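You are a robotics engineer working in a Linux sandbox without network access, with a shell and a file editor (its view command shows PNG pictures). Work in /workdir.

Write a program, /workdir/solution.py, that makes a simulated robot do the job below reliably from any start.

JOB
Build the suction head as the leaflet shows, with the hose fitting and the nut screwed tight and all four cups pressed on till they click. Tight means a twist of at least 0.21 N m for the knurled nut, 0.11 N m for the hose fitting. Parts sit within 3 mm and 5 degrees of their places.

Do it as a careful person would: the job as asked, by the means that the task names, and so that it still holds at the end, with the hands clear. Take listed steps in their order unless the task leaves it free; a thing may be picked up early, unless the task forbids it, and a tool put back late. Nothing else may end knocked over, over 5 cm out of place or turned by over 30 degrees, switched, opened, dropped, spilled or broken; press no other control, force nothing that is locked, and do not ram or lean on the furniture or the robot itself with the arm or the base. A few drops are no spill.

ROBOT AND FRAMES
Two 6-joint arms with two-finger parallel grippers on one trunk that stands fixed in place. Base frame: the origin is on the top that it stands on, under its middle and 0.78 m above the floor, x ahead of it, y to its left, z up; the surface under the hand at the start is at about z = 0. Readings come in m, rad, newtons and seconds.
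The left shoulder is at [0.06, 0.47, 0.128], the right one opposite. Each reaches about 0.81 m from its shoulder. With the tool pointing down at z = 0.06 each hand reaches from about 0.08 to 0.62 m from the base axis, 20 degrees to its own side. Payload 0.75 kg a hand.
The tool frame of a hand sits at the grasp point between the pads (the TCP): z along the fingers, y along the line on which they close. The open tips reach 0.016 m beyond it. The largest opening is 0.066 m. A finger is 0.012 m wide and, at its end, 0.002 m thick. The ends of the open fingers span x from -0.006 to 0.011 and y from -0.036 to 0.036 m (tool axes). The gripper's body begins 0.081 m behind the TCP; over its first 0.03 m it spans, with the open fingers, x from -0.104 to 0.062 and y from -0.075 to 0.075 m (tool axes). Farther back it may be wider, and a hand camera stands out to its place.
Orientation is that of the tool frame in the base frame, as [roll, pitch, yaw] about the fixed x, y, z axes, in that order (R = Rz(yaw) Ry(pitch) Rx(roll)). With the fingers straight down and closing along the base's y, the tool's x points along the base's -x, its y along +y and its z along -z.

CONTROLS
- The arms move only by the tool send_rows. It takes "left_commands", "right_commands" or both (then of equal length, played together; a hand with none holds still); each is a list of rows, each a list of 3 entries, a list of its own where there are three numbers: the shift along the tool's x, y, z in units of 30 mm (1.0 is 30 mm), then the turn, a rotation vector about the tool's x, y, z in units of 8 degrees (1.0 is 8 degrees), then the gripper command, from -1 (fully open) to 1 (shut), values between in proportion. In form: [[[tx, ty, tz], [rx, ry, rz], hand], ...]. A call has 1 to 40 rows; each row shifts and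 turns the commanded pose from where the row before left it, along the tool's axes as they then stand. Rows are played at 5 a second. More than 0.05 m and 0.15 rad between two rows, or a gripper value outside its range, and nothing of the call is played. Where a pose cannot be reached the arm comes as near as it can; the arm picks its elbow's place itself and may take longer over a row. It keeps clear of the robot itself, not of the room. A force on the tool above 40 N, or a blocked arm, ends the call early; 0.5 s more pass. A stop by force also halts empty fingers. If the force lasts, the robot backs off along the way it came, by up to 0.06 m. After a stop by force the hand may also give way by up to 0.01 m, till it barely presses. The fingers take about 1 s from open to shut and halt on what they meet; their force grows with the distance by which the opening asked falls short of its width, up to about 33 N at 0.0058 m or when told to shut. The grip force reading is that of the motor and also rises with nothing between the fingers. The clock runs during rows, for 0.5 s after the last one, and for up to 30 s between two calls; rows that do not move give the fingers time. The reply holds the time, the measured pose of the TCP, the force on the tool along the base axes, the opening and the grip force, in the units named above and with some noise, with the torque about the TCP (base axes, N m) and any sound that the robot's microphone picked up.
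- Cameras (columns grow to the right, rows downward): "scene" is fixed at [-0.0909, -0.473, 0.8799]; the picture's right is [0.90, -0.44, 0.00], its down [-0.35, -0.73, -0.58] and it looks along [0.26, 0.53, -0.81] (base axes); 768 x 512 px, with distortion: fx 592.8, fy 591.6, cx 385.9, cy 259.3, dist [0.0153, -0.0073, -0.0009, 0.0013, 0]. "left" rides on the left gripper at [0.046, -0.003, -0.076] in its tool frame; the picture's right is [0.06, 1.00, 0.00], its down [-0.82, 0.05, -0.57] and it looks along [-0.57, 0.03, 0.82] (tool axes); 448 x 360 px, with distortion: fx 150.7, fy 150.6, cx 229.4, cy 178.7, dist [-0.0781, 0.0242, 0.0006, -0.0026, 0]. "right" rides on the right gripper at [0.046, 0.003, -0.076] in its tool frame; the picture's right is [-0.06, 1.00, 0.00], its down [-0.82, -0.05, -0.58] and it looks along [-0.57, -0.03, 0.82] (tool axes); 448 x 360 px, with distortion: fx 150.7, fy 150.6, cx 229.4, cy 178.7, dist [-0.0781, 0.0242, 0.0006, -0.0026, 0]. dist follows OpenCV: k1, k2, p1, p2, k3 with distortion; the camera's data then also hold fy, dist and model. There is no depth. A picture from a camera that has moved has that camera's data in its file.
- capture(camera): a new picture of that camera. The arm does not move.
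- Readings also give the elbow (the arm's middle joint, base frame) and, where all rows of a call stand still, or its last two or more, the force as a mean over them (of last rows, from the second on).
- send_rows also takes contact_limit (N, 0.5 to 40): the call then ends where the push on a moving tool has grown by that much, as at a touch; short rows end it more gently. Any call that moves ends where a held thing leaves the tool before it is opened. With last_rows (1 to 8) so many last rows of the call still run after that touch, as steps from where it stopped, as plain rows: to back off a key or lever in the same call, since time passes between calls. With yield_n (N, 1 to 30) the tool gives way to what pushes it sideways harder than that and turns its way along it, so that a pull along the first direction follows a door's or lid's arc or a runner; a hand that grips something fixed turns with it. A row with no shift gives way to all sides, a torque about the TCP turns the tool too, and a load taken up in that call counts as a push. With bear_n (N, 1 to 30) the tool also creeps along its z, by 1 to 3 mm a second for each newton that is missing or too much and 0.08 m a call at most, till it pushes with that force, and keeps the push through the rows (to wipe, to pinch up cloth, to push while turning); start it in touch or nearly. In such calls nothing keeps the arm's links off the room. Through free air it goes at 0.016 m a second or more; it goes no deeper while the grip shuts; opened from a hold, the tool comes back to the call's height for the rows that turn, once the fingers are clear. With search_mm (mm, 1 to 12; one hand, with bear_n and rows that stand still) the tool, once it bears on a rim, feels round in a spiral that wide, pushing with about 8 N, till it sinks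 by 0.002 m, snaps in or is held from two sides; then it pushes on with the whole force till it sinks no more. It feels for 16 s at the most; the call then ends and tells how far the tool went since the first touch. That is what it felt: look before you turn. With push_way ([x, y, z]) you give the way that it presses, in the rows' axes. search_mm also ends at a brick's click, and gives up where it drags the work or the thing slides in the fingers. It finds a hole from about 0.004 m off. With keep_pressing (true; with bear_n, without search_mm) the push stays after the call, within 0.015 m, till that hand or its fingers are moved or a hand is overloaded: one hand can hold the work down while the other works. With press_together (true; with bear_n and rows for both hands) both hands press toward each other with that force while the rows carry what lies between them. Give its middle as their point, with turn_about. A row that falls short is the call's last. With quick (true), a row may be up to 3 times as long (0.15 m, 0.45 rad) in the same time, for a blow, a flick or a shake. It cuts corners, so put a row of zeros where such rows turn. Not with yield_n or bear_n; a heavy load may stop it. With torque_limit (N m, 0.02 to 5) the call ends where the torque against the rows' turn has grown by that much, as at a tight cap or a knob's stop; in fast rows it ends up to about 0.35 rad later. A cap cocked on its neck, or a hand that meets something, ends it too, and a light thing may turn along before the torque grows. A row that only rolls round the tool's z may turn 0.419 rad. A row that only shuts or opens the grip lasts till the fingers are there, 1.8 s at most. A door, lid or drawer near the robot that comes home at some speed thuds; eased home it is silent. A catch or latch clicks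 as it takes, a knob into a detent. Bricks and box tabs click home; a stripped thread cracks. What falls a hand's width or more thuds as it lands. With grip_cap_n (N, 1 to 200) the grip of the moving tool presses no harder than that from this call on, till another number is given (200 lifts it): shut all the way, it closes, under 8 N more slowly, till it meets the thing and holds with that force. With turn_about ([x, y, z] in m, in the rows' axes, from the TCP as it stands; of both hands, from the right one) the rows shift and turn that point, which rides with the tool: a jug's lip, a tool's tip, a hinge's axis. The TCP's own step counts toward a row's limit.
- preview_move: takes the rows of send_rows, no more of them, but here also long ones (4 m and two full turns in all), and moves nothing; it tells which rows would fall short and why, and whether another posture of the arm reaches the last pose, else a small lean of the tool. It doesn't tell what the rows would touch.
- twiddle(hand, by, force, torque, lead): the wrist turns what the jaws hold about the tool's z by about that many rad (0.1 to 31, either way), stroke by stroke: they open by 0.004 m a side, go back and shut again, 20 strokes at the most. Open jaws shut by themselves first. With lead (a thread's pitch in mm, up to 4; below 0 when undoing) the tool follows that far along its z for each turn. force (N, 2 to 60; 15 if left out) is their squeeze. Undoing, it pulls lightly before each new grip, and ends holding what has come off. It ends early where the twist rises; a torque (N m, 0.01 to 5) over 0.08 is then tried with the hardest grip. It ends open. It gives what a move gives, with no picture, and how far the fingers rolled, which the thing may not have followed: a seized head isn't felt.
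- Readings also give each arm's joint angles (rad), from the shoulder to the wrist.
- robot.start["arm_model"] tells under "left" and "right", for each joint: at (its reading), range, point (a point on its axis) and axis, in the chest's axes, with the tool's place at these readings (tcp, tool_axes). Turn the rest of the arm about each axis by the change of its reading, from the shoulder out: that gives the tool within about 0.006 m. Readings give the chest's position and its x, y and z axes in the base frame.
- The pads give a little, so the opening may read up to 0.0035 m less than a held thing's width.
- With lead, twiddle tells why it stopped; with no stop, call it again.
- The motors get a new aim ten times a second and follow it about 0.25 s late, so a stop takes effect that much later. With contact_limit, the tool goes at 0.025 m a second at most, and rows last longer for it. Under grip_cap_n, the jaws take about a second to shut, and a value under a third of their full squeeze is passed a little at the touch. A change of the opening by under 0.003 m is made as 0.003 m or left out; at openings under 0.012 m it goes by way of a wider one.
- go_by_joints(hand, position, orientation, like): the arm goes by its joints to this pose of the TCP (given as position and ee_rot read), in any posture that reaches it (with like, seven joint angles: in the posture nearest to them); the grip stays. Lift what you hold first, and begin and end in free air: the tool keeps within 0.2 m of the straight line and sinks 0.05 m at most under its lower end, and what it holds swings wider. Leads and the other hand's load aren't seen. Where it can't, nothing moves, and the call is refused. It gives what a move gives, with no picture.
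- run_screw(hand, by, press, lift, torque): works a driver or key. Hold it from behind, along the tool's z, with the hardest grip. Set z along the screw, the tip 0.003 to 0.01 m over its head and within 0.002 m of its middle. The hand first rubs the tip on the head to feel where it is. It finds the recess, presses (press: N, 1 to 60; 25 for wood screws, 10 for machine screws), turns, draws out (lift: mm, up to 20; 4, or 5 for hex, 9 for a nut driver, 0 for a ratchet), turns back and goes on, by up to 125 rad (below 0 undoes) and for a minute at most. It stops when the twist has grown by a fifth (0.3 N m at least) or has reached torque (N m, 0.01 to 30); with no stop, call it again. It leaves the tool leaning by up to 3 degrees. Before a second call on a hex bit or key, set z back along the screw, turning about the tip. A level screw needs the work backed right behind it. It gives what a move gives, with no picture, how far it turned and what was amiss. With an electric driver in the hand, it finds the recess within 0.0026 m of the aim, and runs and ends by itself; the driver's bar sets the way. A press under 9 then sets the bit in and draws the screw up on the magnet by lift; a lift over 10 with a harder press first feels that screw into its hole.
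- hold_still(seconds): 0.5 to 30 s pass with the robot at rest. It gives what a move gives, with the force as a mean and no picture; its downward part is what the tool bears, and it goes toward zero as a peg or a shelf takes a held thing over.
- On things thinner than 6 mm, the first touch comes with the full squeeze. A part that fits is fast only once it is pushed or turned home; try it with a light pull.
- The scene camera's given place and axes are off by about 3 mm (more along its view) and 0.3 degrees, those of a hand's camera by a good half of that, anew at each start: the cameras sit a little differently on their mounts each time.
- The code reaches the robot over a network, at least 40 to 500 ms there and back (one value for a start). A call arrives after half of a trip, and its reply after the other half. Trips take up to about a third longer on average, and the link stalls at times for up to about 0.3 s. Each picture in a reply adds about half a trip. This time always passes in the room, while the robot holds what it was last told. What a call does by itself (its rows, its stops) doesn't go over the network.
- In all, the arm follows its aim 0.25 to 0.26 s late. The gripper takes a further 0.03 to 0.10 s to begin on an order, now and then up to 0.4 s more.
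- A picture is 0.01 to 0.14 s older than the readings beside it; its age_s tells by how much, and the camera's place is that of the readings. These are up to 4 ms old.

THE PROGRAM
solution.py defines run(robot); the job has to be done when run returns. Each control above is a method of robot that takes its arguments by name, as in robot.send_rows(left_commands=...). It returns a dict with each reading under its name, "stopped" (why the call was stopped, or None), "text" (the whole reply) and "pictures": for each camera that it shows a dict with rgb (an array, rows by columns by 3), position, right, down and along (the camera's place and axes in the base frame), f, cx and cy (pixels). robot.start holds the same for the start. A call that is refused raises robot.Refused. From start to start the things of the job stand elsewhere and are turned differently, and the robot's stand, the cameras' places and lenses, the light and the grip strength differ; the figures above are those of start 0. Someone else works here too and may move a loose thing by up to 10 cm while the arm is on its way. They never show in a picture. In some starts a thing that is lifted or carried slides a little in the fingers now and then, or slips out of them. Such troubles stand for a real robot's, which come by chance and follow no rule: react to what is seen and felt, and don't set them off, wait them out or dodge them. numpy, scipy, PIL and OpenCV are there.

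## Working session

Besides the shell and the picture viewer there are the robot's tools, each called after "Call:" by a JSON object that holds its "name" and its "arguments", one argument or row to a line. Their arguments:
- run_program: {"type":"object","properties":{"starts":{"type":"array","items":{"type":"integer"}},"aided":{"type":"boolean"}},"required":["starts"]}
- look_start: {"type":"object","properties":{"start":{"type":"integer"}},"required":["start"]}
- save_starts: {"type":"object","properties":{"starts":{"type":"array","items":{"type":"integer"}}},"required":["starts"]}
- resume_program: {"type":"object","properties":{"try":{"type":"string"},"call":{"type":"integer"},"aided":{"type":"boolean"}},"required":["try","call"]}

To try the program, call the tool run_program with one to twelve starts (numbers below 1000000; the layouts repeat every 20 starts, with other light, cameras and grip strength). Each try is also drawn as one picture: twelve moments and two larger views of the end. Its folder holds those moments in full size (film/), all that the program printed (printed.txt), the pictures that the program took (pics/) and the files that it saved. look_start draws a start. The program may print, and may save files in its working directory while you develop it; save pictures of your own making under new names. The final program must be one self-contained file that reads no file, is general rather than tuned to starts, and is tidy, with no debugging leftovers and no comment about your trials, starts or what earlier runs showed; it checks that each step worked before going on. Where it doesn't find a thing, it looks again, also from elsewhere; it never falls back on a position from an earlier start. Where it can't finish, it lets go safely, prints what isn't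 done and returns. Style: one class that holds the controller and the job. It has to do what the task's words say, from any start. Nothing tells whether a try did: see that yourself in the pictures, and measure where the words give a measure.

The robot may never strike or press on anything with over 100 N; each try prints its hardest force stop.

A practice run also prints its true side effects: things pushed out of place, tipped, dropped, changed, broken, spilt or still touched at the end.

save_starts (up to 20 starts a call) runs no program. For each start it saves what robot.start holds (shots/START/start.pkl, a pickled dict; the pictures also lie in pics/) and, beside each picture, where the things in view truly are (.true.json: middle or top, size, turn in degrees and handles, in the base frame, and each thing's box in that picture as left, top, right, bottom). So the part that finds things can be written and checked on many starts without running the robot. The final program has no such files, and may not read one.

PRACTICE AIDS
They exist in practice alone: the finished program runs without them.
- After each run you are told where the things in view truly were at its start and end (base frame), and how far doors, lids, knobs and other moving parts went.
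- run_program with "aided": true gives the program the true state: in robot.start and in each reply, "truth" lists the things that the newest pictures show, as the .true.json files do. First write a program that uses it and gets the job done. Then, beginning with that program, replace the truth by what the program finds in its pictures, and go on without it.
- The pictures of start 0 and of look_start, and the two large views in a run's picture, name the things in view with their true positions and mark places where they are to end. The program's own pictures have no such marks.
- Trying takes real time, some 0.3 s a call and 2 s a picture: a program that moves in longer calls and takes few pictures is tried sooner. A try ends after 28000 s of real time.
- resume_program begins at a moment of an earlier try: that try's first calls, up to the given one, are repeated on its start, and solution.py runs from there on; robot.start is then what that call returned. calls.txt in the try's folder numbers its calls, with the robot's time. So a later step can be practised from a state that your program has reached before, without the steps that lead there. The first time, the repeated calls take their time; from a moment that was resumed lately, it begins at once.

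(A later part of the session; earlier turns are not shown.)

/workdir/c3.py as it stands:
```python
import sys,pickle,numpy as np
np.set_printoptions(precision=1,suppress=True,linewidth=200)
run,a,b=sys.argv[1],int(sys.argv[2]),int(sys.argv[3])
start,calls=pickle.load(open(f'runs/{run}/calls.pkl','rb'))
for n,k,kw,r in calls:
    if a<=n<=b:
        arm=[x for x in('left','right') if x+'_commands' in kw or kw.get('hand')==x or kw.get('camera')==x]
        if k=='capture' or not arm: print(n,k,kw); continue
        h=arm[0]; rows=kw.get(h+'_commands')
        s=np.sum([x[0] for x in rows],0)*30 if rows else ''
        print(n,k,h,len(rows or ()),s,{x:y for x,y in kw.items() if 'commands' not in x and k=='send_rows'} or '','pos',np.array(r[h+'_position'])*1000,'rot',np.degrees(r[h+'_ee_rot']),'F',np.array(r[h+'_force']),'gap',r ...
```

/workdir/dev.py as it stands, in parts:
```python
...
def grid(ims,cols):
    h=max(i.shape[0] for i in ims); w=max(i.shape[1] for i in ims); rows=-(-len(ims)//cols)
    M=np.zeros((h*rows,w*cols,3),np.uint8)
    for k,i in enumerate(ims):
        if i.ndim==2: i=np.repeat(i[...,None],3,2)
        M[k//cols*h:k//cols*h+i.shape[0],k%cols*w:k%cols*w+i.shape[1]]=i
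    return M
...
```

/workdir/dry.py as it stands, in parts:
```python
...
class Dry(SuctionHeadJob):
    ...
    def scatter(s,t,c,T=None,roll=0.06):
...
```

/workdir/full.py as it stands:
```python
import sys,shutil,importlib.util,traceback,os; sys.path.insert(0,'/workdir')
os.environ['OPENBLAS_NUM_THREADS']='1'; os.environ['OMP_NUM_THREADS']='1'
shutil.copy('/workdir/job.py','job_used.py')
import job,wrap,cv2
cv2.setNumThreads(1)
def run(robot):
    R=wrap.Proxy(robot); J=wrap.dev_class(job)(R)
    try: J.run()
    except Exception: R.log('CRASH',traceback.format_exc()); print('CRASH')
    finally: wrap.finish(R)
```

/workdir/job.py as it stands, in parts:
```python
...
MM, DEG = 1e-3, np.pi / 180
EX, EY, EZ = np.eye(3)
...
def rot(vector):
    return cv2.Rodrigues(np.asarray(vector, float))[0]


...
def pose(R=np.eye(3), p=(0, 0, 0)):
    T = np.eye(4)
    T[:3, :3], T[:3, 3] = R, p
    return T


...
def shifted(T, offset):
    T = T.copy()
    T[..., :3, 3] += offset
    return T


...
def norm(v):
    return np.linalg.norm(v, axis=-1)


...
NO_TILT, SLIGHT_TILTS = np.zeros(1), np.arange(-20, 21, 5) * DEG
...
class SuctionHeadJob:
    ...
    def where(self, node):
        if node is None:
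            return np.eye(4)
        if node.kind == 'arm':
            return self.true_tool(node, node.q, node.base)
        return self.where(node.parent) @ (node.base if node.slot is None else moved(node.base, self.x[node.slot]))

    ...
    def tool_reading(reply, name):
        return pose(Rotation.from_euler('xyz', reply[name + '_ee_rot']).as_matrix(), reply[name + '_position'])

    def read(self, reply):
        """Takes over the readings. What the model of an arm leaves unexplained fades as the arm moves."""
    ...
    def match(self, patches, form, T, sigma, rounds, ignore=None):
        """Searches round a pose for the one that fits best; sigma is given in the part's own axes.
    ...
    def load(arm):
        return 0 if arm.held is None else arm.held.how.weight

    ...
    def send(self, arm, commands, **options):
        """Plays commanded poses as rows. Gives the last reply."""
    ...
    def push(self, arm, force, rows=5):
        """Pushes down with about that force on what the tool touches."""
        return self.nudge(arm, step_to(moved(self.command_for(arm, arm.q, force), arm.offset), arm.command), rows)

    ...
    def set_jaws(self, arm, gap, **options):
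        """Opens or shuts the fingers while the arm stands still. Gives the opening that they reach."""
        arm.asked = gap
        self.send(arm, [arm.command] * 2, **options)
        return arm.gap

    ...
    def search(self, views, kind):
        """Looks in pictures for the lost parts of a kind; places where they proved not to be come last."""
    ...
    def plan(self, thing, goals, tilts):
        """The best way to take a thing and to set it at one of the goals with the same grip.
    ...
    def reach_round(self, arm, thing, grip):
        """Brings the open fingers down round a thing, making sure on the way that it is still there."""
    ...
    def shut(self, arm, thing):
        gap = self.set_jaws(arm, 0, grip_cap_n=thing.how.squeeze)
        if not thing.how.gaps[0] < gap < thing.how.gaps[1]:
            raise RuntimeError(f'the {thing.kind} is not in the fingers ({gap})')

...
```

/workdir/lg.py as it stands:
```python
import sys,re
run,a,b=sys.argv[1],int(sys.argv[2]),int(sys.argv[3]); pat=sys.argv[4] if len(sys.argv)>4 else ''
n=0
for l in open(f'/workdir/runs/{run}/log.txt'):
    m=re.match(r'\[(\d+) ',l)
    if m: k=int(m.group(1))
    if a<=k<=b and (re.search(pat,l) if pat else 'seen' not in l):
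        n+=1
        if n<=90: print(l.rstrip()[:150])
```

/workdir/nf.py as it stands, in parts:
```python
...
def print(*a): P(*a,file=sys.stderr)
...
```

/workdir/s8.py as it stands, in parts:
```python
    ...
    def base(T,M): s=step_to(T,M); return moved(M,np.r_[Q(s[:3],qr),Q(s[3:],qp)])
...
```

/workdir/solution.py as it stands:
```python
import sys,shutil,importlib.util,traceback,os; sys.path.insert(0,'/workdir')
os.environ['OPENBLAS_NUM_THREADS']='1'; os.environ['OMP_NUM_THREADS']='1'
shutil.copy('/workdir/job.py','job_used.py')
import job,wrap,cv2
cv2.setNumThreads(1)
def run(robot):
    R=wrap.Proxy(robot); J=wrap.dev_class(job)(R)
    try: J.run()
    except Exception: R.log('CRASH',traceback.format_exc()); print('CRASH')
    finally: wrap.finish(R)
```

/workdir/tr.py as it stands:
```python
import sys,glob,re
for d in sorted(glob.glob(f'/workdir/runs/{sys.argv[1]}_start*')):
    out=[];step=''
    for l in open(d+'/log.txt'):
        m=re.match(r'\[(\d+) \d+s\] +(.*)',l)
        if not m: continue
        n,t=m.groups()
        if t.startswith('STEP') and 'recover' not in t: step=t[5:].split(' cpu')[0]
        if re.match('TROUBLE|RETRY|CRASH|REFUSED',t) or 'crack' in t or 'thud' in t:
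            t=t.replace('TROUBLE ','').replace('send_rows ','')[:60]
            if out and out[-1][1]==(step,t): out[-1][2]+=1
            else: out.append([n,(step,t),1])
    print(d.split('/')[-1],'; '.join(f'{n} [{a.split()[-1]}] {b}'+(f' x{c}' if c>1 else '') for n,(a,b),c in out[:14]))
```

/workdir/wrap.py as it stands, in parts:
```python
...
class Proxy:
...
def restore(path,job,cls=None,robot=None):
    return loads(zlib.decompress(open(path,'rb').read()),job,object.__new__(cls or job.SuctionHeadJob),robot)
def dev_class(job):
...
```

```bash
cd /workdir; python3 tr.py 034 | cut -c1-420; cat > tw.py <<'EOF'
import sys,glob,re
for d in sorted(glob.glob(f'/workdir/runs/{sys.argv[1]}_start*')):
    step='';R={}
    for l in open(d+'/log.txt'):
        if 'STEP' in l and 'recover' not in l: step=l.split(' cpu')[0].split()[-1]
        m=re.search(r'stroke (\w+) (\w+) turned (\S+) total (\S+) twist (\S+)',l)
        if m: R.setdefault(step,[]).append(m.groups())
    print(d.split('_')[-1],' | '.join(f'{k} tot {v[-1][3]}: '+' '.join(f"{'S' if s=='True' else 'f'}{'!' if t=='True' else ''}{a}/{w}" for s,t,a,_,w in v[-3:]) for k,v in R.items()))
EOF
python3 tw.py 034
```

```text
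034_start76 113 [fitting] RETRY fitting 3.3
034_start77 50 [fitting] the fitting slipped out of the fingers; 216 [gasket] the gasket slipped out of the fingers
034_start78 231 [stems] the stem cannot be brought to its place
034_start79 
034_start80 
034_start83 
034_start85 173 [gasket] the gasket is not in the fingers (0.0); 193 [gasket] the gasket is not in the fingers (0.0002); 213 [gasket] the gasket is not in the fingers (0.0); 233 [gasket] the gasket is not in the fingers (0.0218); 254 [gasket] the gasket is not in the fingers (0.0418); 427 [stems] RETRY stem 12.25; 441 [stems] RETRY stem 15.98
034_start87 420 [plate] the plate is not down
034_start88 
034_start92 
034_start96 50 [fitting] the fitting slipped out of the fingers x3
034_start97 
start76 fitting tot 18.95: f5.24/-0.00 f!1.41/-0.18 S!0.03/-0.02 | nut tot 39.08: f5.22/0.05 f!5.07/-0.25 S!0.60/-0.09
start77 fitting tot 18.88: f5.22/0.07 f!1.44/-0.17 S!0.14/-0.01 | nut tot 38.44: f2.09/0.13 f!1.90/-0.24 S!0.44/-0.05
start78 fitting tot 18.86: f5.22/0.04 f!1.40/-0.21 S!0.17/-0.15 | nut tot 38.85: f5.24/0.04 f!0.73/-0.20 S!0.55/-0.18
start79 fitting tot 18.83: f5.23/-0.02 f!1.32/-0.27 S!0.11/-0.03 | nut tot 38.81: f5.22/0.09 f!1.18/-0.19 S!0.47/-0.05
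start80 fitting tot 18.83: f5.22/0.05 f!1.20/-0.09 S!0.32/-0.05 | nut tot 38.67: f2.08/0.07 f!0.47/-0.24 S!0.64/-0.11
start83 fitting tot 18.88: f5.22/-0.03 f!0.50/-0.16 S!0.11/-0.06 | nut tot 38.86: f5.24/0.06 f!4.99/-0.22 S!0.49/-0.01
start85 fitting tot 18.81: f5.22/0.08 f!1.34/-0.20 S!0.09/0.02 | nut tot 39.08: f5.22/0.12 f!0.04/-0.25 S!0.49/-0.13
start87 fitting tot 18.85: f5.22/0.07 f!1.18/-0.11 S!0.27/-0.07 | nut tot 39.04: f1.04/-0.02 f!0.57/-0.22 S!0.44/-0.04
start88 fitting tot 18.85: f5.24/0.04 f!1.27/-0.20 S!0.27/-0.07 | nut tot 39.08: f5.23/0.09 f!4.89/-0.19 S!0.75/-0.19
start92 fitting tot 18.90: f5.23/0.05 f!1.37/-0.18 S!0.13/0.00 | nut tot 38.83: f5.23/0.01 f!4.94/-0.23 S!0.45/-0.16
start96 fitting tot 18.93: f5.23/0.00 f!0.91/-0.18 S!0.23/-0.12 | nut tot 39.01: f5.23/0.01 f!1.67/-0.20 S!0.60/-0.09
start97 fitting tot 18.95: f5.23/0.06 f!1.55/-0.03 S!0.01/0.03 | nut tot 38.56: f5.23/0.09 f!4.91/-0.22 S!0.29/-0.07
```

```bash
cd /workdir; grep -n "STEP" runs/034_start97/log.txt | awk '{print $1,$4,$5,$6,$7}' | tr '\n' ';' | cut -c1-900; echo; cat > tq.py <<'EOF'
"""torque-wrench check of a tightened part: small steps forward, then back"""
import sys,os,traceback; sys.path.insert(0,'/workdir')
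os.environ['OPENBLAS_NUM_THREADS']='1'
import job,wrap,numpy as np
from job import *
PATH,N,WHAT='@PATH@',@N@,'@WHAT@'
def run(robot):
    R=wrap.Proxy(robot,N); J=wrap.restore(PATH,job,wrap.dev_class(job),R); J.read(robot.start)
    try:
        part=getattr(J,WHAT); way=J.plan(part,[J.where(part)],NO_TILT); arm=way.arm
        J.reach_round(arm,part,shifted(way.grip,1.5*MM*EZ))
        def steps(n,d,label):
            q0=arm.q[5]; out=[]
            for k in range(n):
                r=J.send(arm,[arm.command@pose(rot(EZ*d))]*4); t=-arm.base[:3,2]@r[arm.name+'_ft_torque']
                out.append('%.3f:%.2f'%(arm.q[5]-q0,t))
                if abs(t)>(.36 if WHAT=='fitting' else .52): break
            print(label,' '.join(out))
        J.set_jaws(arm,50*MM); steps(4,.03,'free +'); steps(4,-.03,'free -')
        J.shut(arm,part); J.push(arm,12); steps(24,.02,'tighten')
        J.set_jaws(arm,50*MM); J.push(arm,0)
    except Exception: print(traceback.format_exc())
EOF
```

```text
1:[1 find the parts cpu;39:[29 lay the block ready;43:[34 put in the hose;84:[91 tighten the hose fitting;98:[124 lay on the gasket;119:[165 put in the stems;140:[198 put in the stems;161:[230 put in the stems;189:[272 put in the stems;210:[304 lay on the clamp;234:[343 put on the nut;255:[375 tighten the nut cpu;272:[421 put on the cups;293:[453 put on the cups;315:[484 put on the cups;336:[514 put on the cups;357:[545 press on the cups;366:[560 press on the cups;375:[575 press on the cups;382:[588 press on the cups;
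```

```bash
cd /workdir; sed "s#@PATH@#/workdir/runs/034_start97/st/step124.pkl#; s/@N@/124/; s/@WHAT@/fitting/" tq.py > solution.py; head -7 solution.py | tail -2
```

```text
PATH,N,WHAT='/workdir/runs/034_start97/st/step124.pkl',124,'fitting'
def run(robot):
```

Call:
{"name": "resume_program", "arguments": {
  "try": "034_start97",
  "call": 124
}}

```text
start 97: the program ran to its end; ended at 296 s after 26 calls; force stops 0; side effects: head manifold is still touched; picture: runs/035_start97/film.png
truly, at the start (base frame, m): manifold block middle [0.232, -0.063, 0.037], turned -90.0 degrees; fibre gasket middle [0.367, 0.107, 0.016], turned -90.0 degrees; clamp plate middle [0.367, -0.143, 0.018], turned -90.0 degrees; cup stem middle [0.258, 0.093, 0.034], turned 98.0 degrees; cup stem middle [0.317, -0.049, 0.034], turned 120.0 degrees; cup stem middle [0.314, -0.149, 0.034], turned 156.0 degrees; cup stem middle [0.318, 0.031, 0.034], turned 135.0 degrees; bellows cup middle [0.269, -0.262, 0.019], turned -157.0 degrees; bellows cup middle [0.406, -0.29, 0.019], turned -151.0 degrees; bellows cup middle [0.431, -0.22, 0.013], turned 50.0 degrees; bellows cup middle [0.166, -0.162, 0.019], turned 58.0 degrees; knurled nut middle [0.315, 0.307, 0.016], turned -170.0 degrees; hose fitting middle [0.239, -0.347, 0.017], turned -127.0 degrees; suction kit board middle [0.292, -0.018, 0.012], turned -90.0 degrees; suction head leaflet middle [0.525, 0.175, 0.133], turned -90.0 degrees; letter m middle [0.511, -0.088, 0.03], turned -98.0 degrees
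truly, at the end (base frame, m): manifold block middle [0.232, -0.063, 0.037], turned -90.0 degrees; fibre gasket middle [0.367, 0.107, 0.016], turned -90.0 degrees; clamp plate middle [0.367, -0.143, 0.018], turned -90.0 degrees; cup stem middle [0.258, 0.093, 0.034], turned 98.0 degrees; cup stem middle [0.317, -0.049, 0.034], turned 120.0 degrees; cup stem middle [0.314, -0.149, 0.034], turned 156.0 degrees; cup stem middle [0.318, 0.031, 0.034], turned 135.0 degrees; bellows cup middle [0.269, -0.262, 0.019], turned -157.0 degrees; bellows cup middle [0.406, -0.29, 0.019], turned -151.0 degrees; bellows cup middle [0.431, -0.22, 0.013], turned 50.0 degrees; bellows cup middle [0.166, -0.162, 0.019], turned 58.0 degrees; knurled nut middle [0.315, 0.307, 0.016], turned -170.0 degrees; hose fitting middle [0.232, -0.17, 0.047], turned -90.0 degrees; suction kit board middle [0.292, -0.018, 0.012], turned -90.0 degrees; letter m middle [0.511, -0.088, 0.03], turned -98.0 degrees; letter r middle [0.591, -0.304, 0.072], turned -101.0 degrees
free + 0.019:0.03 0.046:0.05 0.084:0.04 0.114:0.06
free - -0.018:0.08 -0.051:0.05 -0.079:0.01 -0.110:0.04
tighten 0.002:0.13 0.002:0.24 0.007:0.40
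```

```bash
cd /workdir; python3 - <<'EOF'
import pickle,numpy as np
for k in (97,76,80):
    start,calls=pickle.load(open(f'runs/034_start{k}/calls.pkl','rb'))
    for n,kk,kw,r in calls:
        if 'torque grew' in (r.get('stopped') or ''):
            h='left' if 'left_commands' in kw else 'right'
            print(k,n,kw['torque_limit'],len(kw[h+'_commands']),r['stopped'][:230],[x for x in r if 'stopped in' in x],r[h+'_ft_torque'])
EOF
sed "s#@PATH@#/workdir/runs/034_start97/st/step421.pkl#; s/@N@/421/; s/@WHAT@/nut/" tq.py > solution.py
```

```text
97 115 0.07 39 stopped in row 13 (right hand): the torque grew by the amount asked; the commanded pose is now the measured one ['stopped in row 13 (right hand)'] [-0.2, 0.01, -0.03]
97 120 0.19 39 stopped in row 5 (right hand): the torque grew by the amount asked; the commanded pose is now the measured one ['stopped in row 5 (right hand)'] [-0.23, 0.01, 0.03]
97 412 0.07 39 stopped in row 39 (right hand): the torque grew by the amount asked; the commanded pose is now the measured one ['stopped in row 39 (right hand)'] [0.29, -0.03, -0.21]
97 417 0.32 39 stopped in row 16 (right hand): the torque grew by the amount asked; the commanded pose is now the measured one ['stopped in row 16 (right hand)'] [0.4, -0.13, -0.06]
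76 153 0.07 39 stopped in row 12 (right hand): the torque grew by the amount asked; the commanded pose is now the measured one ['stopped in row 12 (right hand)'] [-0.27, 0.07, -0.18]
76 158 0.19 39 stopped in row 6 (right hand): the torque grew by the amount asked; the commanded pose is now the measured one ['stopped in row 6 (right hand)'] [-0.23, 0.11, -0.02]
76 469 0.07 39 stopped in row 39 (right hand): the torque grew by the amount asked; the commanded pose is now the measured one ['stopped in row 39 (right hand)'] [0.09, -0.08, -0.25]
76 474 0.32 39 stopped in row 29 (right hand): the torque grew by the amount asked; the commanded pose is now the measured one ['stopped in row 29 (right hand)'] [0.2, 0.03, -0.09]
80 115 0.07 39 stopped in row 11 (right hand): the torque grew by the amount asked; the commanded pose is now the measured one ['stopped in row 11 (right hand)'] [0.11, -0.17, -0.09]
80 120 0.19 39 stopped in row 17 (right hand): the torque grew by the amount asked; the commanded pose is now the measured one ['stopped in row 17 (right hand)'] [0.02, -0.09, -0.05]
80 453 0.07 16 stopped in row 6 (right hand): the torque grew by the amount asked; the commanded pose is now the measured one ['stopped in row 6 (right hand)'] [-0.54, 0.17, -0.23]
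80 458 0.32 39 stopped in row 31 (right hand): the torque grew by the amount asked; the commanded pose is now the measured one ['stopped in row 31 (right hand)'] [-0.47, 0.15, -0.1]
```

Call:
{"name": "resume_program", "arguments": {
  "try": "034_start97",
  "call": 421
}}

```text
start 97: the program ran to its end; ended at 923 s after 44 calls; force stops 0; side effects: none; picture: runs/036_start97/film.png
truly, at the start (base frame, m): manifold block middle [0.232, -0.063, 0.037], turned -90.0 degrees; fibre gasket middle [0.367, 0.107, 0.016], turned -90.0 degrees; clamp plate middle [0.367, -0.143, 0.018], turned -90.0 degrees; cup stem middle [0.258, 0.093, 0.034], turned 98.0 degrees; cup stem middle [0.317, -0.049, 0.034], turned 120.0 degrees; cup stem middle [0.314, -0.149, 0.034], turned 156.0 degrees; cup stem middle [0.318, 0.031, 0.034], turned 135.0 degrees; bellows cup middle [0.269, -0.262, 0.019], turned -157.0 degrees; bellows cup middle [0.406, -0.29, 0.019], turned -151.0 degrees; bellows cup middle [0.431, -0.22, 0.013], turned 50.0 degrees; bellows cup middle [0.166, -0.162, 0.019], turned 58.0 degrees; knurled nut middle [0.315, 0.307, 0.016], turned -170.0 degrees; hose fitting middle [0.239, -0.347, 0.017], turned -127.0 degrees; suction kit board middle [0.292, -0.018, 0.012], turned -90.0 degrees; suction head leaflet middle [0.525, 0.175, 0.133], turned -90.0 degrees; letter m middle [0.511, -0.088, 0.03], turned -98.0 degrees
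truly, at the end (base frame, m): manifold block middle [0.231, -0.065, 0.037], turned -90.0 degrees; fibre gasket middle [0.231, -0.051, 0.039], turned -90.0 degrees; clamp plate middle [0.231, -0.049, 0.05], turned -91.0 degrees; cup stem middle [0.232, 0.034, 0.053], turned 89.0 degrees; cup stem middle [0.231, -0.094, 0.053], turned 128.0 degrees; cup stem middle [0.23, -0.134, 0.053], turned 161.0 degrees; cup stem middle [0.232, -0.006, 0.053], turned 122.0 degrees; bellows cup middle [0.406, -0.29, 0.019], turned -151.0 degrees; bellows cup middle [0.431, -0.22, 0.013], turned 50.0 degrees; bellows cup middle [0.166, -0.162, 0.019], turned 58.0 degrees; knurled nut middle [0.231, -0.05, 0.064], turned 83.0 degrees; hose fitting middle [0.231, -0.172, 0.047], turned -90.0 degrees; suction kit board middle [0.292, -0.018, 0.012], turned -90.0 degrees; letter m middle [0.511, -0.088, 0.03], turned -98.0 degrees; suction head leaflet middle [0.525, 0.175, 0.133], turned -90.0 degrees; letter r middle [0.591, -0.304, 0.072], turned -101.0 degrees
free + 0.026:0.01 0.060:-0.02 0.089:0.00 0.122:-0.01
free - -0.028:-0.01 -0.054:-0.03 -0.090:-0.04 -0.116:-0.02
tighten 0.000:0.06 0.006:0.26 0.026:0.34 0.044:0.32 0.059:0.30 0.087:0.32 0.101:0.34 0.125:0.34 0.131:0.45 0.163:0.40 0.175:0.40 0.196:0.35 0.215:0.37 0.228:0.47 0.247:0.50 0.275:0.39 0.285:0.49 0.312:0.38 0.330:0.50 0.353:0.38 0.369:0.53
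```

```bash
cd /workdir; sed "s#@PATH@#/workdir/runs/034_start97/st/step124.pkl#; s/@N@/124/; s/@WHAT@/fitting/; s/(.36 if/(1.3 if/; s/J.push(arm,12); steps(24,.02/J.push(arm,25); steps(30,.025/; s/out.append('%.3f:%.2f'%(arm.q\[5\]-q0,t))/out.append('%.3f:%.2f%s'%(arm.q[5]-q0,t,r.get('heard','')))/" tq.py > solution.py
```

```text
(no output)
```

Call:
{"name": "resume_program", "arguments": {
  "try": "034_start97",
  "call": 124
}}

```text
start 97: the program ran to its end; ended at 337 s after 53 calls; force stops 0; side effects: none; picture: runs/037_start97/film.png
truly, at the start (base frame, m): manifold block middle [0.232, -0.063, 0.037], turned -90.0 degrees; fibre gasket middle [0.367, 0.107, 0.016], turned -90.0 degrees; clamp plate middle [0.367, -0.143, 0.018], turned -90.0 degrees; cup stem middle [0.258, 0.093, 0.034], turned 98.0 degrees; cup stem middle [0.317, -0.049, 0.034], turned 120.0 degrees; cup stem middle [0.314, -0.149, 0.034], turned 156.0 degrees; cup stem middle [0.318, 0.031, 0.034], turned 135.0 degrees; bellows cup middle [0.269, -0.262, 0.019], turned -157.0 degrees; bellows cup middle [0.406, -0.29, 0.019], turned -151.0 degrees; bellows cup middle [0.431, -0.22, 0.013], turned 50.0 degrees; bellows cup middle [0.166, -0.162, 0.019], turned 58.0 degrees; knurled nut middle [0.315, 0.307, 0.016], turned -170.0 degrees; hose fitting middle [0.239, -0.347, 0.017], turned -127.0 degrees; suction kit board middle [0.292, -0.018, 0.012], turned -90.0 degrees; suction head leaflet middle [0.525, 0.175, 0.133], turned -90.0 degrees; letter m middle [0.511, -0.088, 0.03], turned -98.0 degrees
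truly, at the end (base frame, m): manifold block middle [0.233, -0.062, 0.037], turned -90.0 degrees; fibre gasket middle [0.368, 0.107, 0.016], turned -90.0 degrees; clamp plate middle [0.368, -0.143, 0.018], turned -90.0 degrees; cup stem middle [0.259, 0.093, 0.034], turned 98.0 degrees; cup stem middle [0.318, -0.049, 0.034], turned 120.0 degrees; cup stem middle [0.315, -0.149, 0.034], turned 156.0 degrees; cup stem middle [0.319, 0.031, 0.034], turned 135.0 degrees; bellows cup middle [0.27, -0.262, 0.019], turned -157.0 degrees; bellows cup middle [0.407, -0.29, 0.019], turned -151.0 degrees; bellows cup middle [0.431, -0.22, 0.013], turned 50.0 degrees; bellows cup middle [0.167, -0.161, 0.019], turned 58.0 degrees; knurled nut middle [0.316, 0.307, 0.016], turned -170.0 degrees; hose fitting middle [0.233, -0.169, 0.047], turned -90.0 degrees; suction kit board middle [0.293, -0.018, 0.012], turned -90.0 degrees; letter m middle [0.511, -0.088, 0.03], turned -98.0 degrees; letter r middle [0.591, -0.304, 0.072], turned -101.0 degrees
free + 0.028:0.03 0.057:0.06 0.088:0.05 0.117:0.06
free - -0.027:0.02 -0.056:0.04 -0.085:0.03 -0.118:0.04
tighten 0.004:0.12 0.009:0.28 0.029:0.39 0.043:0.56 0.060:0.62 0.104:0.46 0.117:0.59 0.133:0.60 0.171:0.50 0.189:0.61 0.220:0.43 0.250:0.47 0.268:0.52 0.300:0.48 0.324:0.51 0.350:0.50 0.375:0.45 0.420:0.32 0.434:0.40 0.456:0.45 0.521:0.10 0.543:0.08 0.560:0.07 0.593:-0.01 0.617:0.02 0.635:0.21 0.661:0.01 0.683:0.10 0.712:0.05 0.733:0.13
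```

```bash
cd /workdir; cp full.py solution.py; python3 lg.py 034_start85 150 290 | grep -v "send_rows  "| cut -c1-140 | head -60; H=330 python3 ov.py 034_start85 165 168 176 230 250 270
```

```text
[153 344s]    send_rows stopped in row 8 (right hand): the torque grew by the amount asked
[153 344s] stroke True True turned 0.09 total 18.81 twist 0.02 gap 0.0205 [121.6   0.8  22.4]
[157 349s] STEP lay on the gasket cpu 23
[163 362s] fetch gasket left 2.72 0.00011459665254114654
[171 377s] reach gasket left error [-3.6  1.3  4.6  0.5 -0.4  0.6]
[173 382s] TROUBLE the gasket is not in the fingers (0.0)
[174 383s] STEP recover cpu 24
[179 393s] STEP lay on the gasket cpu 24
[183 399s] fetch gasket left 2.56 0.00011459665254114654
[191 416s] reach gasket left error [ 3.3  1.2  1.  -1.3  0.7 -1.9]
[193 421s] TROUBLE the gasket is not in the fingers (0.0002)
[194 422s] STEP recover cpu 24
[199 432s] STEP lay on the gasket cpu 24
[203 438s] fetch gasket left 2.05 0.00011459665254114654
[211 454s] reach gasket left error [-10.8  -5.8  -0.   -0.6  -1.7   1.8]
[213 459s] TROUBLE the gasket is not in the fingers (0.0)
[214 460s] STEP recover cpu 25
[219 470s] STEP lay on the gasket cpu 25
[223 476s] fetch gasket left 1.89 0.00011459665254114654
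[231 492s] reach gasket left error [-0.3  1.7 -2.6 -1.  -0.8  2. ]
[233 496s]    send_rows stopped in row 2 (left hand): the held thing left the tool
[233 496s] TROUBLE the gasket is not in the fingers (0.0218)
[234 498s] STEP recover cpu 25
[240 509s] STEP lay on the gasket cpu 25
[244 515s] fetch gasket left 1.58 0.00011459665254114654
[252 531s] reach gasket left error [ 2.5  2.  -1.5  0.3  0.4 -0.6]
[254 534s] TROUBLE the gasket is not in the fingers (0.0418)
[255 535s] STEP recover cpu 26
[260 545s] STEP lay on the gasket cpu 26
[264 551s]    refit gasket 131.0 0.95
[264 551s] fetch gasket left 1.54 0.00011459665254114654
[272 568s] reach gasket left error [-0.3 -1.6  2.7 -0.3  0.1 -0.2]
[274 572s] take gasket gap 0.0455 centred by -0.99
[275 572s]    load gasket [ 3.5  0.1 14. ] [-0.1 -0.2]
[278 581s]    load gasket [ 3.8  0.1 14.1] [-0.1 -0.3]
[280 584s]    load gasket [ 3.7  0.1 14.1] [-0.2 -0.3]
[283 588s]    load gasket [ 3.7  0.1 14. ] [-0.1 -0.3]
[285 593s] line up gasket [-0.1 -0.1  0.2] [ 0.9 -1.2  2.4]
```

View /workdir/v/ov.png

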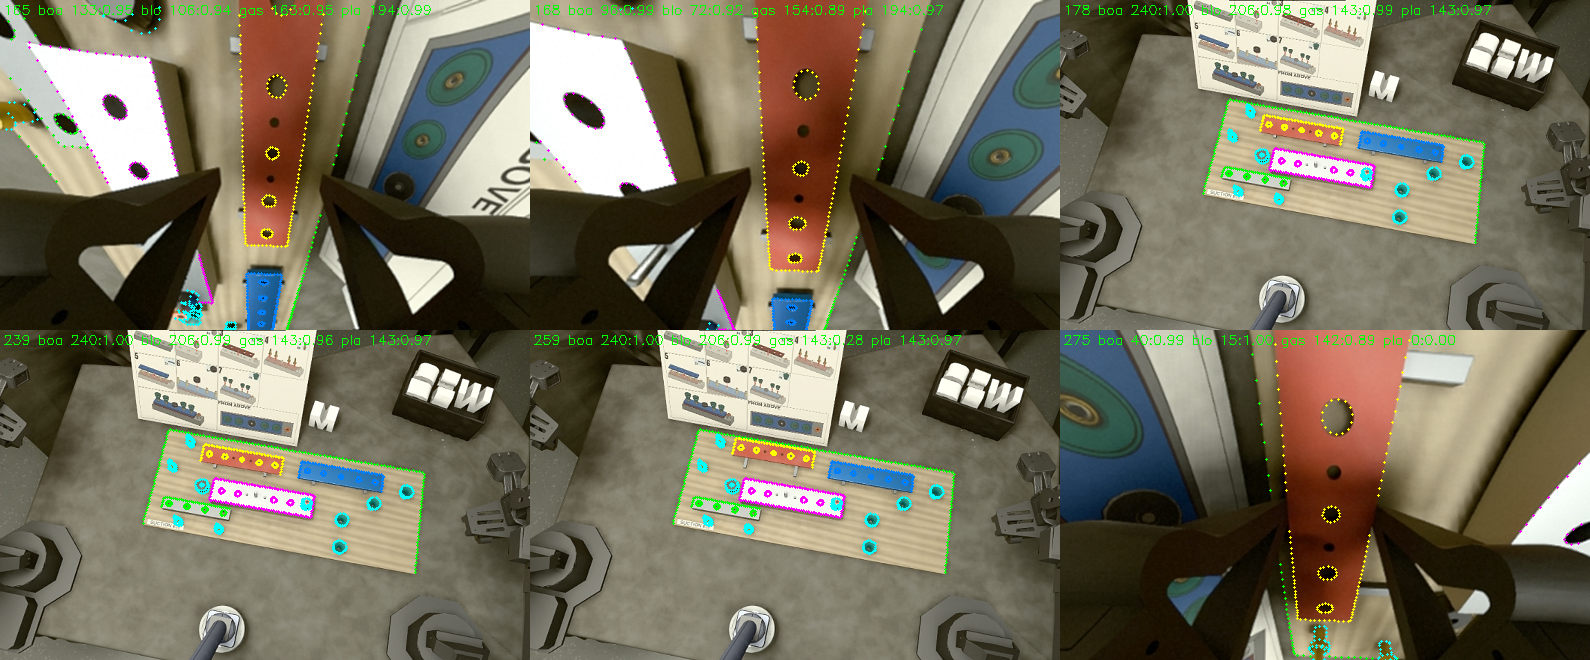

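```bash
cd /workdir; python3 c3.py 034_start85 166 173 | cut -c1-170; python3 c3.py 034_start85 189 193 | cut -c1-170;  python3 c3.py 034_start85 250 254 | cut -c1-170; python3 c3.py 034_start85 270 274 | cut -c1-170; python3 - <<'EOF'
import job,wrap,glob,numpy as np
from job import *
np.set_printoptions(precision=1,suppress=True)
import re
# estimated height of the gasket in the fingers, in every run
for d in sorted(glob.glob('/workdir/runs/03[34]_start*')):
    L=[l for l in open(d+'/log.txt') if re.search(r'load gasket|load plate',l)]
    z=lambda k:[re.findall(r'-?[\d.]+',l.split(k)[1])[2] for l in L if k in l][:1]
    print(d[-2:],*z('load gasket'),*z('load plate'),end=' | ')
EOF
```

```text
166 send_rows left 6 [-0.3 -1.7 19.6]  pos [407.1  27.9  63.7] rot [176.5   2.6  93.4] F [ 0.7 -1.5  5.1] gap 0.056  
167 send_rows left 6 [ 2.7 -1.3 15.7]  pos [406.7  29.6  47. ] rot [176.9   2.   93.4] F [ 1.2 -1.8  3.7] gap 0.056  
168 capture {'camera': 'left'}
169 send_rows left 6 [ 1.2 -0.4  8.4]  pos [406.   30.6  37.1] rot [177.1   1.8  93.4] F [ 3.8 -4.3  3.7] gap 0.056  
170 send_rows left 6 [0.5 0.1 4. ]  pos [405.3  32.   32.9] rot [177.1   1.5  93. ] F [-9.  11.7 -0.1] gap 0.056  
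171 send_rows left 6 [-0.4  0.5  2.9]  pos [405.9  31.7  29.6] rot [177.1   1.5  93. ] F [-6.4  8.1  2.5] gap 0.056  
172 send_rows left 2 [-2.  -0.1 -6.4]  pos [405.9  30.9  31. ] rot [177.1   1.6  93. ] F [-8.9 11.7 -1.1] gap 0.056  
173 send_rows left 2 [0. 0. 0.] {'grip_cap_n': 14} pos [406.9  29.4  33. ] rot [177.1   1.8  93. ] F [-1.6  2.6 -0.4] gap 0.0  
189 send_rows left 6 [-0.6 -0.2  7.1]  pos [405.1  36.7  37.2] rot [-177.1   -1.7  -86.8] F [-7.   9.1 -0.6] gap 0.0556  
190 send_rows left 6 [ 0.6 -0.6  4.1]  pos [407.4  35.2  34. ] rot [-177.    -2.1  -86.8] F [ 0.9 -1.6  2.6] gap 0.0556  
191 send_rows left 6 [-0.4  0.8  3.4]  pos [407.6  35.   32.2] rot [-176.9   -2.2  -86.8] F [-2.6  4.3  3.5] gap 0.0556  
192 send_rows left 2 [ 2.8 -1.4 -7.4]  pos [407.5  35.5  32.8] rot [-177.    -2.1  -86.8] F [-1.9  3.6  0.3] gap 0.0556  
193 send_rows left 2 [0. 0. 0.] {'grip_cap_n': 14} pos [407.7  33.7  33.9] rot [-176.8   -2.4  -86.8] F [ 5.  -6.9  1.3] gap 0.0002  
250 send_rows left 6 [ 0.2 -0.6  7. ]  pos [408.9  29.6  40.3] rot [176.3   1.9  93.6] F [ 0.9 -1.1  5. ] gap 0.0576  
251 send_rows left 6 [ 0.8 -0.6  5.8]  pos [407.7  31.1  32.5] rot [176.5   1.7  93.6] F [0.6 0.  2.9] gap 0.0576  
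252 send_rows left 6 [-0.2  0.3  2.6]  pos [408.2  30.3  30.9] rot [176.4   1.8  93.6] F [ 0.3 -1.   3.9] gap 0.0576  
253 send_rows left 2 [-0.7  1.  -5.6]  pos [407.8  30.8  32.2] rot [176.5   1.7  93.6] F [-10.3  12.7  -1.5] gap 0.0576  
254 send_rows left 2 [0. 0. 0.] {'grip_cap_n': 14} pos [408.1  29.4  32.6] rot [176.4   2.   93.5] F [-4.9  6.6 -0.4] gap 0.0418  
270 send_rows left 6 [-0.2  0.8  8.1]  pos [426.8  35.7  37. ] rot [-176.2   -1.9  -86.4] F [-3.6  5.1  2.3] gap 0.0563  
271 send_rows left 6 [0.4 0.4 3.6]  pos [426.7  35.   35. ] rot [-176.1   -1.9  -86.4] F [-0.8  3.   3.6] gap 0.0563  
272 send_rows left 6 [-0.   0.3  3.7]  pos [426.8  34.8  31. ] rot [-176.    -2.1  -86.8] F [ 3.5 -5.1  3.7] gap 0.0563  
273 send_rows left 2 [ 0.9 -1.4 -5.5]  pos [426.3  35.4  28.5] rot [-176.1   -1.9  -86.8] F [  9.2 -10.5   0.5] gap 0.0563  
274 send_rows left 2 [0. 0. 0.] {'grip_cap_n': 14} pos [425.7  35.3  27.7] rot [-176.2   -2.   -86.8] F [ 12.3 -15.3   2. ] gap 0.0455  
61 17.6 16.7 | 62 16.9 17.4 | 64 16.7 18.1 | 66 16.3 18.3 | 67 | 69 17.2 16.1 | 70 16.4 16.4 | 71 15.4 17.8 | 72 | 73 15.6 16.9 | 74 15.1 14.3 | 75 15.2 18. | 76 17.2 16.3 | 77 16.4 17.1 | 78 15.5 16.9 | 79 16.4 16.9 | 80 15.7 16.9 | 83 14.9 17.6 | 85 14. 15.9 | 87 15.9 18.6 | 88 15.5 16.8 | 92 14. 17.1 | 96 17.4 17. | 97 17.3 17.7 | 
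```

```bash
cd /workdir; cat > g7.py <<'EOF'
import pickle,glob,re,numpy as np,sys
from scipy.spatial.transform import Rotation
import matplotlib; matplotlib.use('Agg'); import matplotlib.pyplot as plt
D=[]
for d in sorted(glob.glob(f'runs/{sys.argv[1]}_start*')):
    start,calls=pickle.load(open(d+'/calls.pkl','rb')); C={c[0]:c for c in calls}
    for l in open(d+'/log.txt'):
        m=re.match(r'\[(\d+) .* reach (\w+) (\w+) error \[(.*)\]',l)
        if not m: continue
        n,kind,h=int(m[1]),m[2],m[3]; e=np.array(m[4].split(),float)
        if n+2 not in C or 'grip_cap_n' not in C[n+2][2]: continue
        R=Rotation.from_euler('xyz',C[n][3][h+'_ee_rot']).as_matrix()
        cmd=R@np.sum([r[0] for r in C[n+1][2][h+'_commands']],0)*30
        p=[np.array(C[n+k][3][h+'_position'])*1000 for k in (0,1,2)]
        reach=np.linalg.norm(p[0][:2]-[60,470 if h=='left' else -470])
        D.append((cmd[2],p[1][2]-p[0][2],p[2][2]-p[0][2],e[5],reach,C[n][3][h+'_force'][2],C[n+1][3][h+'_force'][2],kind=='gasket'))
D=np.array(D); f,a=plt.subplots(1,4,figsize=(16,4))
for ax,(i,n) in zip(a,((0,'ease cmd dz'),(4,'reach'),(5,'Fz before'),(6,'Fz after ease'))): ax.scatter(D[:,i],D[:,2],c=D[:,4],s=10+30*D[:,7]); ax.set_xlabel(n); ax.grid()
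plt.tight_layout(); plt.savefig('v/a.png',dpi=90); print(len(D),'dz mean/std',D[:,2].mean(),D[:,2].std(),'final error',(D[:,2]-D[:,3]).mean(),(D[:,2]-D[:,3]).std())
EOF
python3 g7.py '03[34]'
```

```text
Traceback (most recent call last):
  File "/workdir/g7.py", line 3, in <module>
    import matplotlib; matplotlib.use('Agg'); import matplotlib.pyplot as plt
    ^^^^^^^^^^^^^^^^^
ModuleNotFoundError: No module named 'matplotlib'
```

View /workdir/v/a.png

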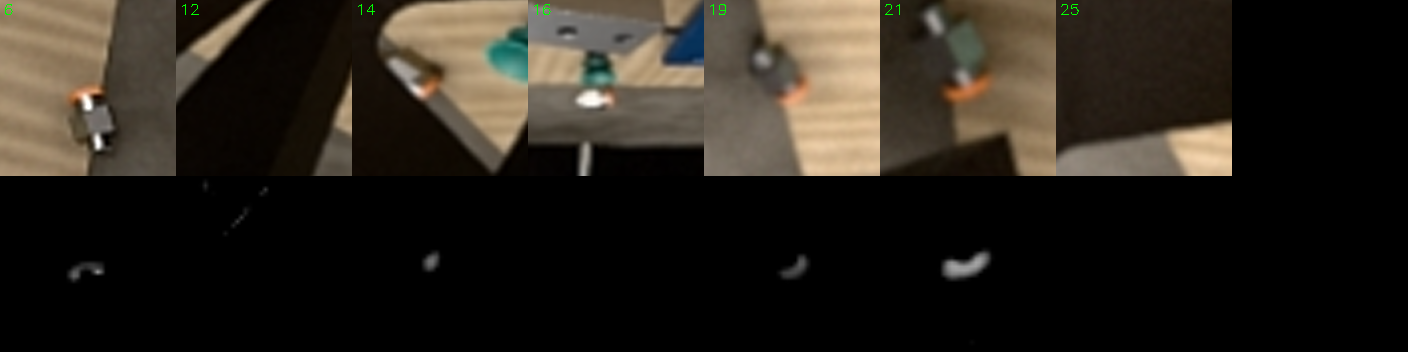

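```bash
cd /workdir; python3 - <<'EOF'
s=open('g7.py').read()
s=s.replace("import matplotlib; matplotlib.use('Agg'); import matplotlib.pyplot as plt\n","")
s=s[:s.index("D=np.array(D); f,a")].replace("kind=='gasket'))","kind=='gasket',int(d.split('start')[1])))")+'''
D=np.array(D); np.set_printoptions(precision=1,suppress=True,linewidth=200)
print(len(D),'final error mean/std',(D[:,2]-D[:,3]).mean(),(D[:,2]-D[:,3]).std())
for i,n in ((0,'cmd'),(4,'reach'),(5,'Fz0'),(6,'Fz1'),(1,'dz1')):
    o=np.argsort(D[:,i]); print(n,' '.join('%.1f:%.1f±%.1f'%(D[k,i].mean(),D[k,2].mean(),D[k,2].std()) for k in np.array_split(o,7)))
print('start',' '.join('%d:%.1f/%.1f'%(k,D[D[:,8]==k,0].mean(),D[D[:,8]==k,2].mean()) for k in np.unique(D[:,8])))
print(np.percentile(D[:,2],[0,2,10,50,90,98,100]))
X=np.c_[np.ones(len(D)),D[:,[0,4,5]]]; w=np.linalg.lstsq(X,D[:,2],rcond=None)[0]; print(w*[1,1,100,1],(D[:,2]-X@w).std())
'''
open('g7.py','w').write(s)
EOF
python3 g7.py '03[34]'
```

```text
374 final error mean/std -0.3534759358288769 1.088282856441341
cmd 1.1:-0.4±0.5 2.0:-0.3±0.3 2.6:-0.2±0.4 3.2:-0.2±0.5 3.9:-0.3±0.5 4.6:-0.4±0.9 5.9:-0.2±1.4
reach 233.9:-0.2±0.3 305.5:-0.3±0.5 341.6:-0.2±0.3 379.4:-0.3±0.5 426.7:-0.3±0.3 471.0:-0.2±0.4 542.5:-0.4±1.7
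Fz0 2.1:-0.1±1.4 3.3:-0.3±0.8 3.8:-0.3±0.7 4.2:-0.4±0.4 4.5:-0.3±0.5 4.9:-0.3±0.5 5.9:-0.2±0.4
Fz1 -1.8:-0.1±0.7 -0.4:-0.2±0.5 0.2:-0.3±1.2 0.6:-0.3±0.9 1.1:-0.4±0.4 1.7:-0.3±0.6 2.9:-0.5±0.7
dz1 -1.0:-1.1±0.9 -0.4:-0.6±0.7 -0.2:-0.3±0.4 -0.2:-0.2±0.3 -0.1:-0.1±0.2 -0.1:-0.1±0.3 0.4:0.3±1.0
start 61:2.9/-0.3 62:3.7/-0.1 64:2.7/-0.2 66:4.3/-0.2 67:2.7/-0.3 69:3.6/-0.4 70:2.9/-0.9 71:4.0/-0.2 72:4.6/-0.7 73:2.8/-0.3 74:2.5/-0.4 75:3.3/-0.1 76:4.2/-0.2 77:2.6/-0.3 78:3.8/-0.4 79:3.6/-0.4 80:3.3/-0.3 83:2.5/-0.2 85:3.9/0.4 87:4.0/-0.4 88:2.2/-0.3 92:3.5/-0.2 96:2.9/-0.5 97:3.1/-0.2
[-6.1 -2.  -0.9 -0.2  0.1  0.6  4.7]
[ 0.5  0.1 -0.2 -0.1] 0.7329910225883481
```

```bash
cd /workdir; python3 lg.py 034_start96 30 230 "inspect|move|take|load fit|TROUBLE|reach|left the tool|thud|spot" | cut -c1-140 | head -48; python3 lg.py 034_start76 30 60 "inspect|move|take|load fit|TROUBLE|reach|left the tool|thud" | cut -c1-140
```

```text
[38 71s] inspect fitting 175 0.35 [ 481.  -294.2   11.5] [ 0.9 -2.2  1.3] 87
[38 71s] move fitting right 2.7 80.0 [ 259.3 -264.9   17. ]
[46 86s] reach fitting right error [-1.7  2.2 -2.6 -0.2 -0.5  0.1]
[48 89s] take fitting gap 0.0236 centred by 0.15
[49 89s]    load fitting 0.35 turn 4.1 [-1.9 -0.1  2.5]
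[50 92s]    send_rows stopped in row 6 (right hand): the held thing left the tool
[50 92s] TROUBLE the fitting slipped out of the fingers
[79 131s] spot fitting [ 492.4 -269.1   12. ] 0.26 -32 0.09 61
[84 138s] inspect fitting 182 0.36 [ 482.7 -298.5   12.6] [-29.6 -42.2   6.3] 92
[84 138s] move fitting right 2.67 110.0 [ 287.4 -276.3   17. ]
[92 156s] reach fitting right error [ 1.3 -6.9  3.9  2.1 -0.2  1.5]
[94 158s] take fitting gap 0.0206 centred by -0.14
[95 158s]    load fitting 0.27 turn -2.8 [-0.5  0.  -1.5]
[98 165s]    load fitting 0.32 turn 0.0 [-0.7 -0.  -0.3]
[101 170s]    load fitting 0.32 turn 0.2 [-0.9 -0.3  0.2]
[111 186s] inspect fitting 219 0.41 [ 287.5 -270.4   16.7] [0.3 6.1 0.3] 90
[111 186s] move fitting right 1.65 45.0 [ 286.4 -276.1    6. ]
[119 203s] reach fitting right error [-0.6  3.9 -4.1  0.  -1.  -0.8]
[121 206s] take fitting gap 0.0236 centred by 1.19
[122 206s]    load fitting 0.35 turn 1.7 [-0.6 -0.1  0.7]
[123 208s]    send_rows stopped in row 6 (right hand): the held thing left the tool
[123 208s] TROUBLE the fitting slipped out of the fingers
[152 251s] spot fitting [ 258.8 -280.4   12. ] 0.5 286 0.35 92
[152 251s] spot fitting [395.3 140.8  12. ] 0.11 32 0.18 180
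[157 260s] inspect fitting 217 0.4 [ 288.7 -276.9   16.7] [ 0.1 -0.2 -0.7] 91
[157 260s] move fitting right 1.71 45.0 [ 242.  -321.4    5.8]
[165 276s] reach fitting right error [ 3.7 -0.4  0.1 -0.   0.8 -0.2]
[167 279s] take fitting gap 0.0236 centred by 0.54
[168 279s]    load fitting 0.44 turn 7.3 [ 3.1 -0.1  0.6]
[171 288s]    load fitting 0.21 turn 0.9 [ 0.4 -0.2 -0.5]
[174 292s]    load fitting 0.23 turn 0.9 [ 0.7 -0.3 -1. ]
[184 308s] inspect fitting 258 0.43 [ 240.5 -321.2    6.1] [ 0.1 -0.1  0.1] 1
[192 321s] reach fitting right error [ 3.9 -0.5  2.7  0.1  1.1  0.1]
[194 324s] take fitting gap 0.0204 centred by 0.88
[195 324s]    load fitting 0.54 turn -1.3 [-1.9 -0.3  2.2]
[196 327s]    send_rows stopped in row 6 (right hand): the held thing left the tool
[196 327s] TROUBLE the fitting slipped out of the fingers
[225 366s] spot fitting [ 279.3 -319.    12. ] 0.25 58 0.21 91
[225 366s] spot fitting [395.5 141.4  12. ] 0.11 33 0.18 180
[230 374s] inspect fitting 198 0.39 [ 248.4 -329.5   17.2] [-0.3 -0.1 -0.4] 91
[230 374s] move fitting right 1.03 60.0 [ 271.6 -276.     5.9]
[38 67s] inspect fitting 215 0.39 [ 479.5 -292.7   12.5] [ 1.3 -2.   2.3] 91
[38 67s] move fitting right 2.66 110.0 [ 285.8 -276.6   17. ]
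[46 83s] reach fitting right error [-0.3  3.5 -1.6 -1.2 -0.1 -0.8]
[48 85s] take fitting gap 0.023 centred by -0.6
[49 85s]    load fitting 0.31 turn -4.2 [-1.4  0.1  0.2]
[52 92s]    load fitting 0.45 turn -2.2 [-1.9 -0.1  1.6]
[55 96s]    load fitting 0.46 turn -2.0 [-1.9 -0.2  1.9]
```

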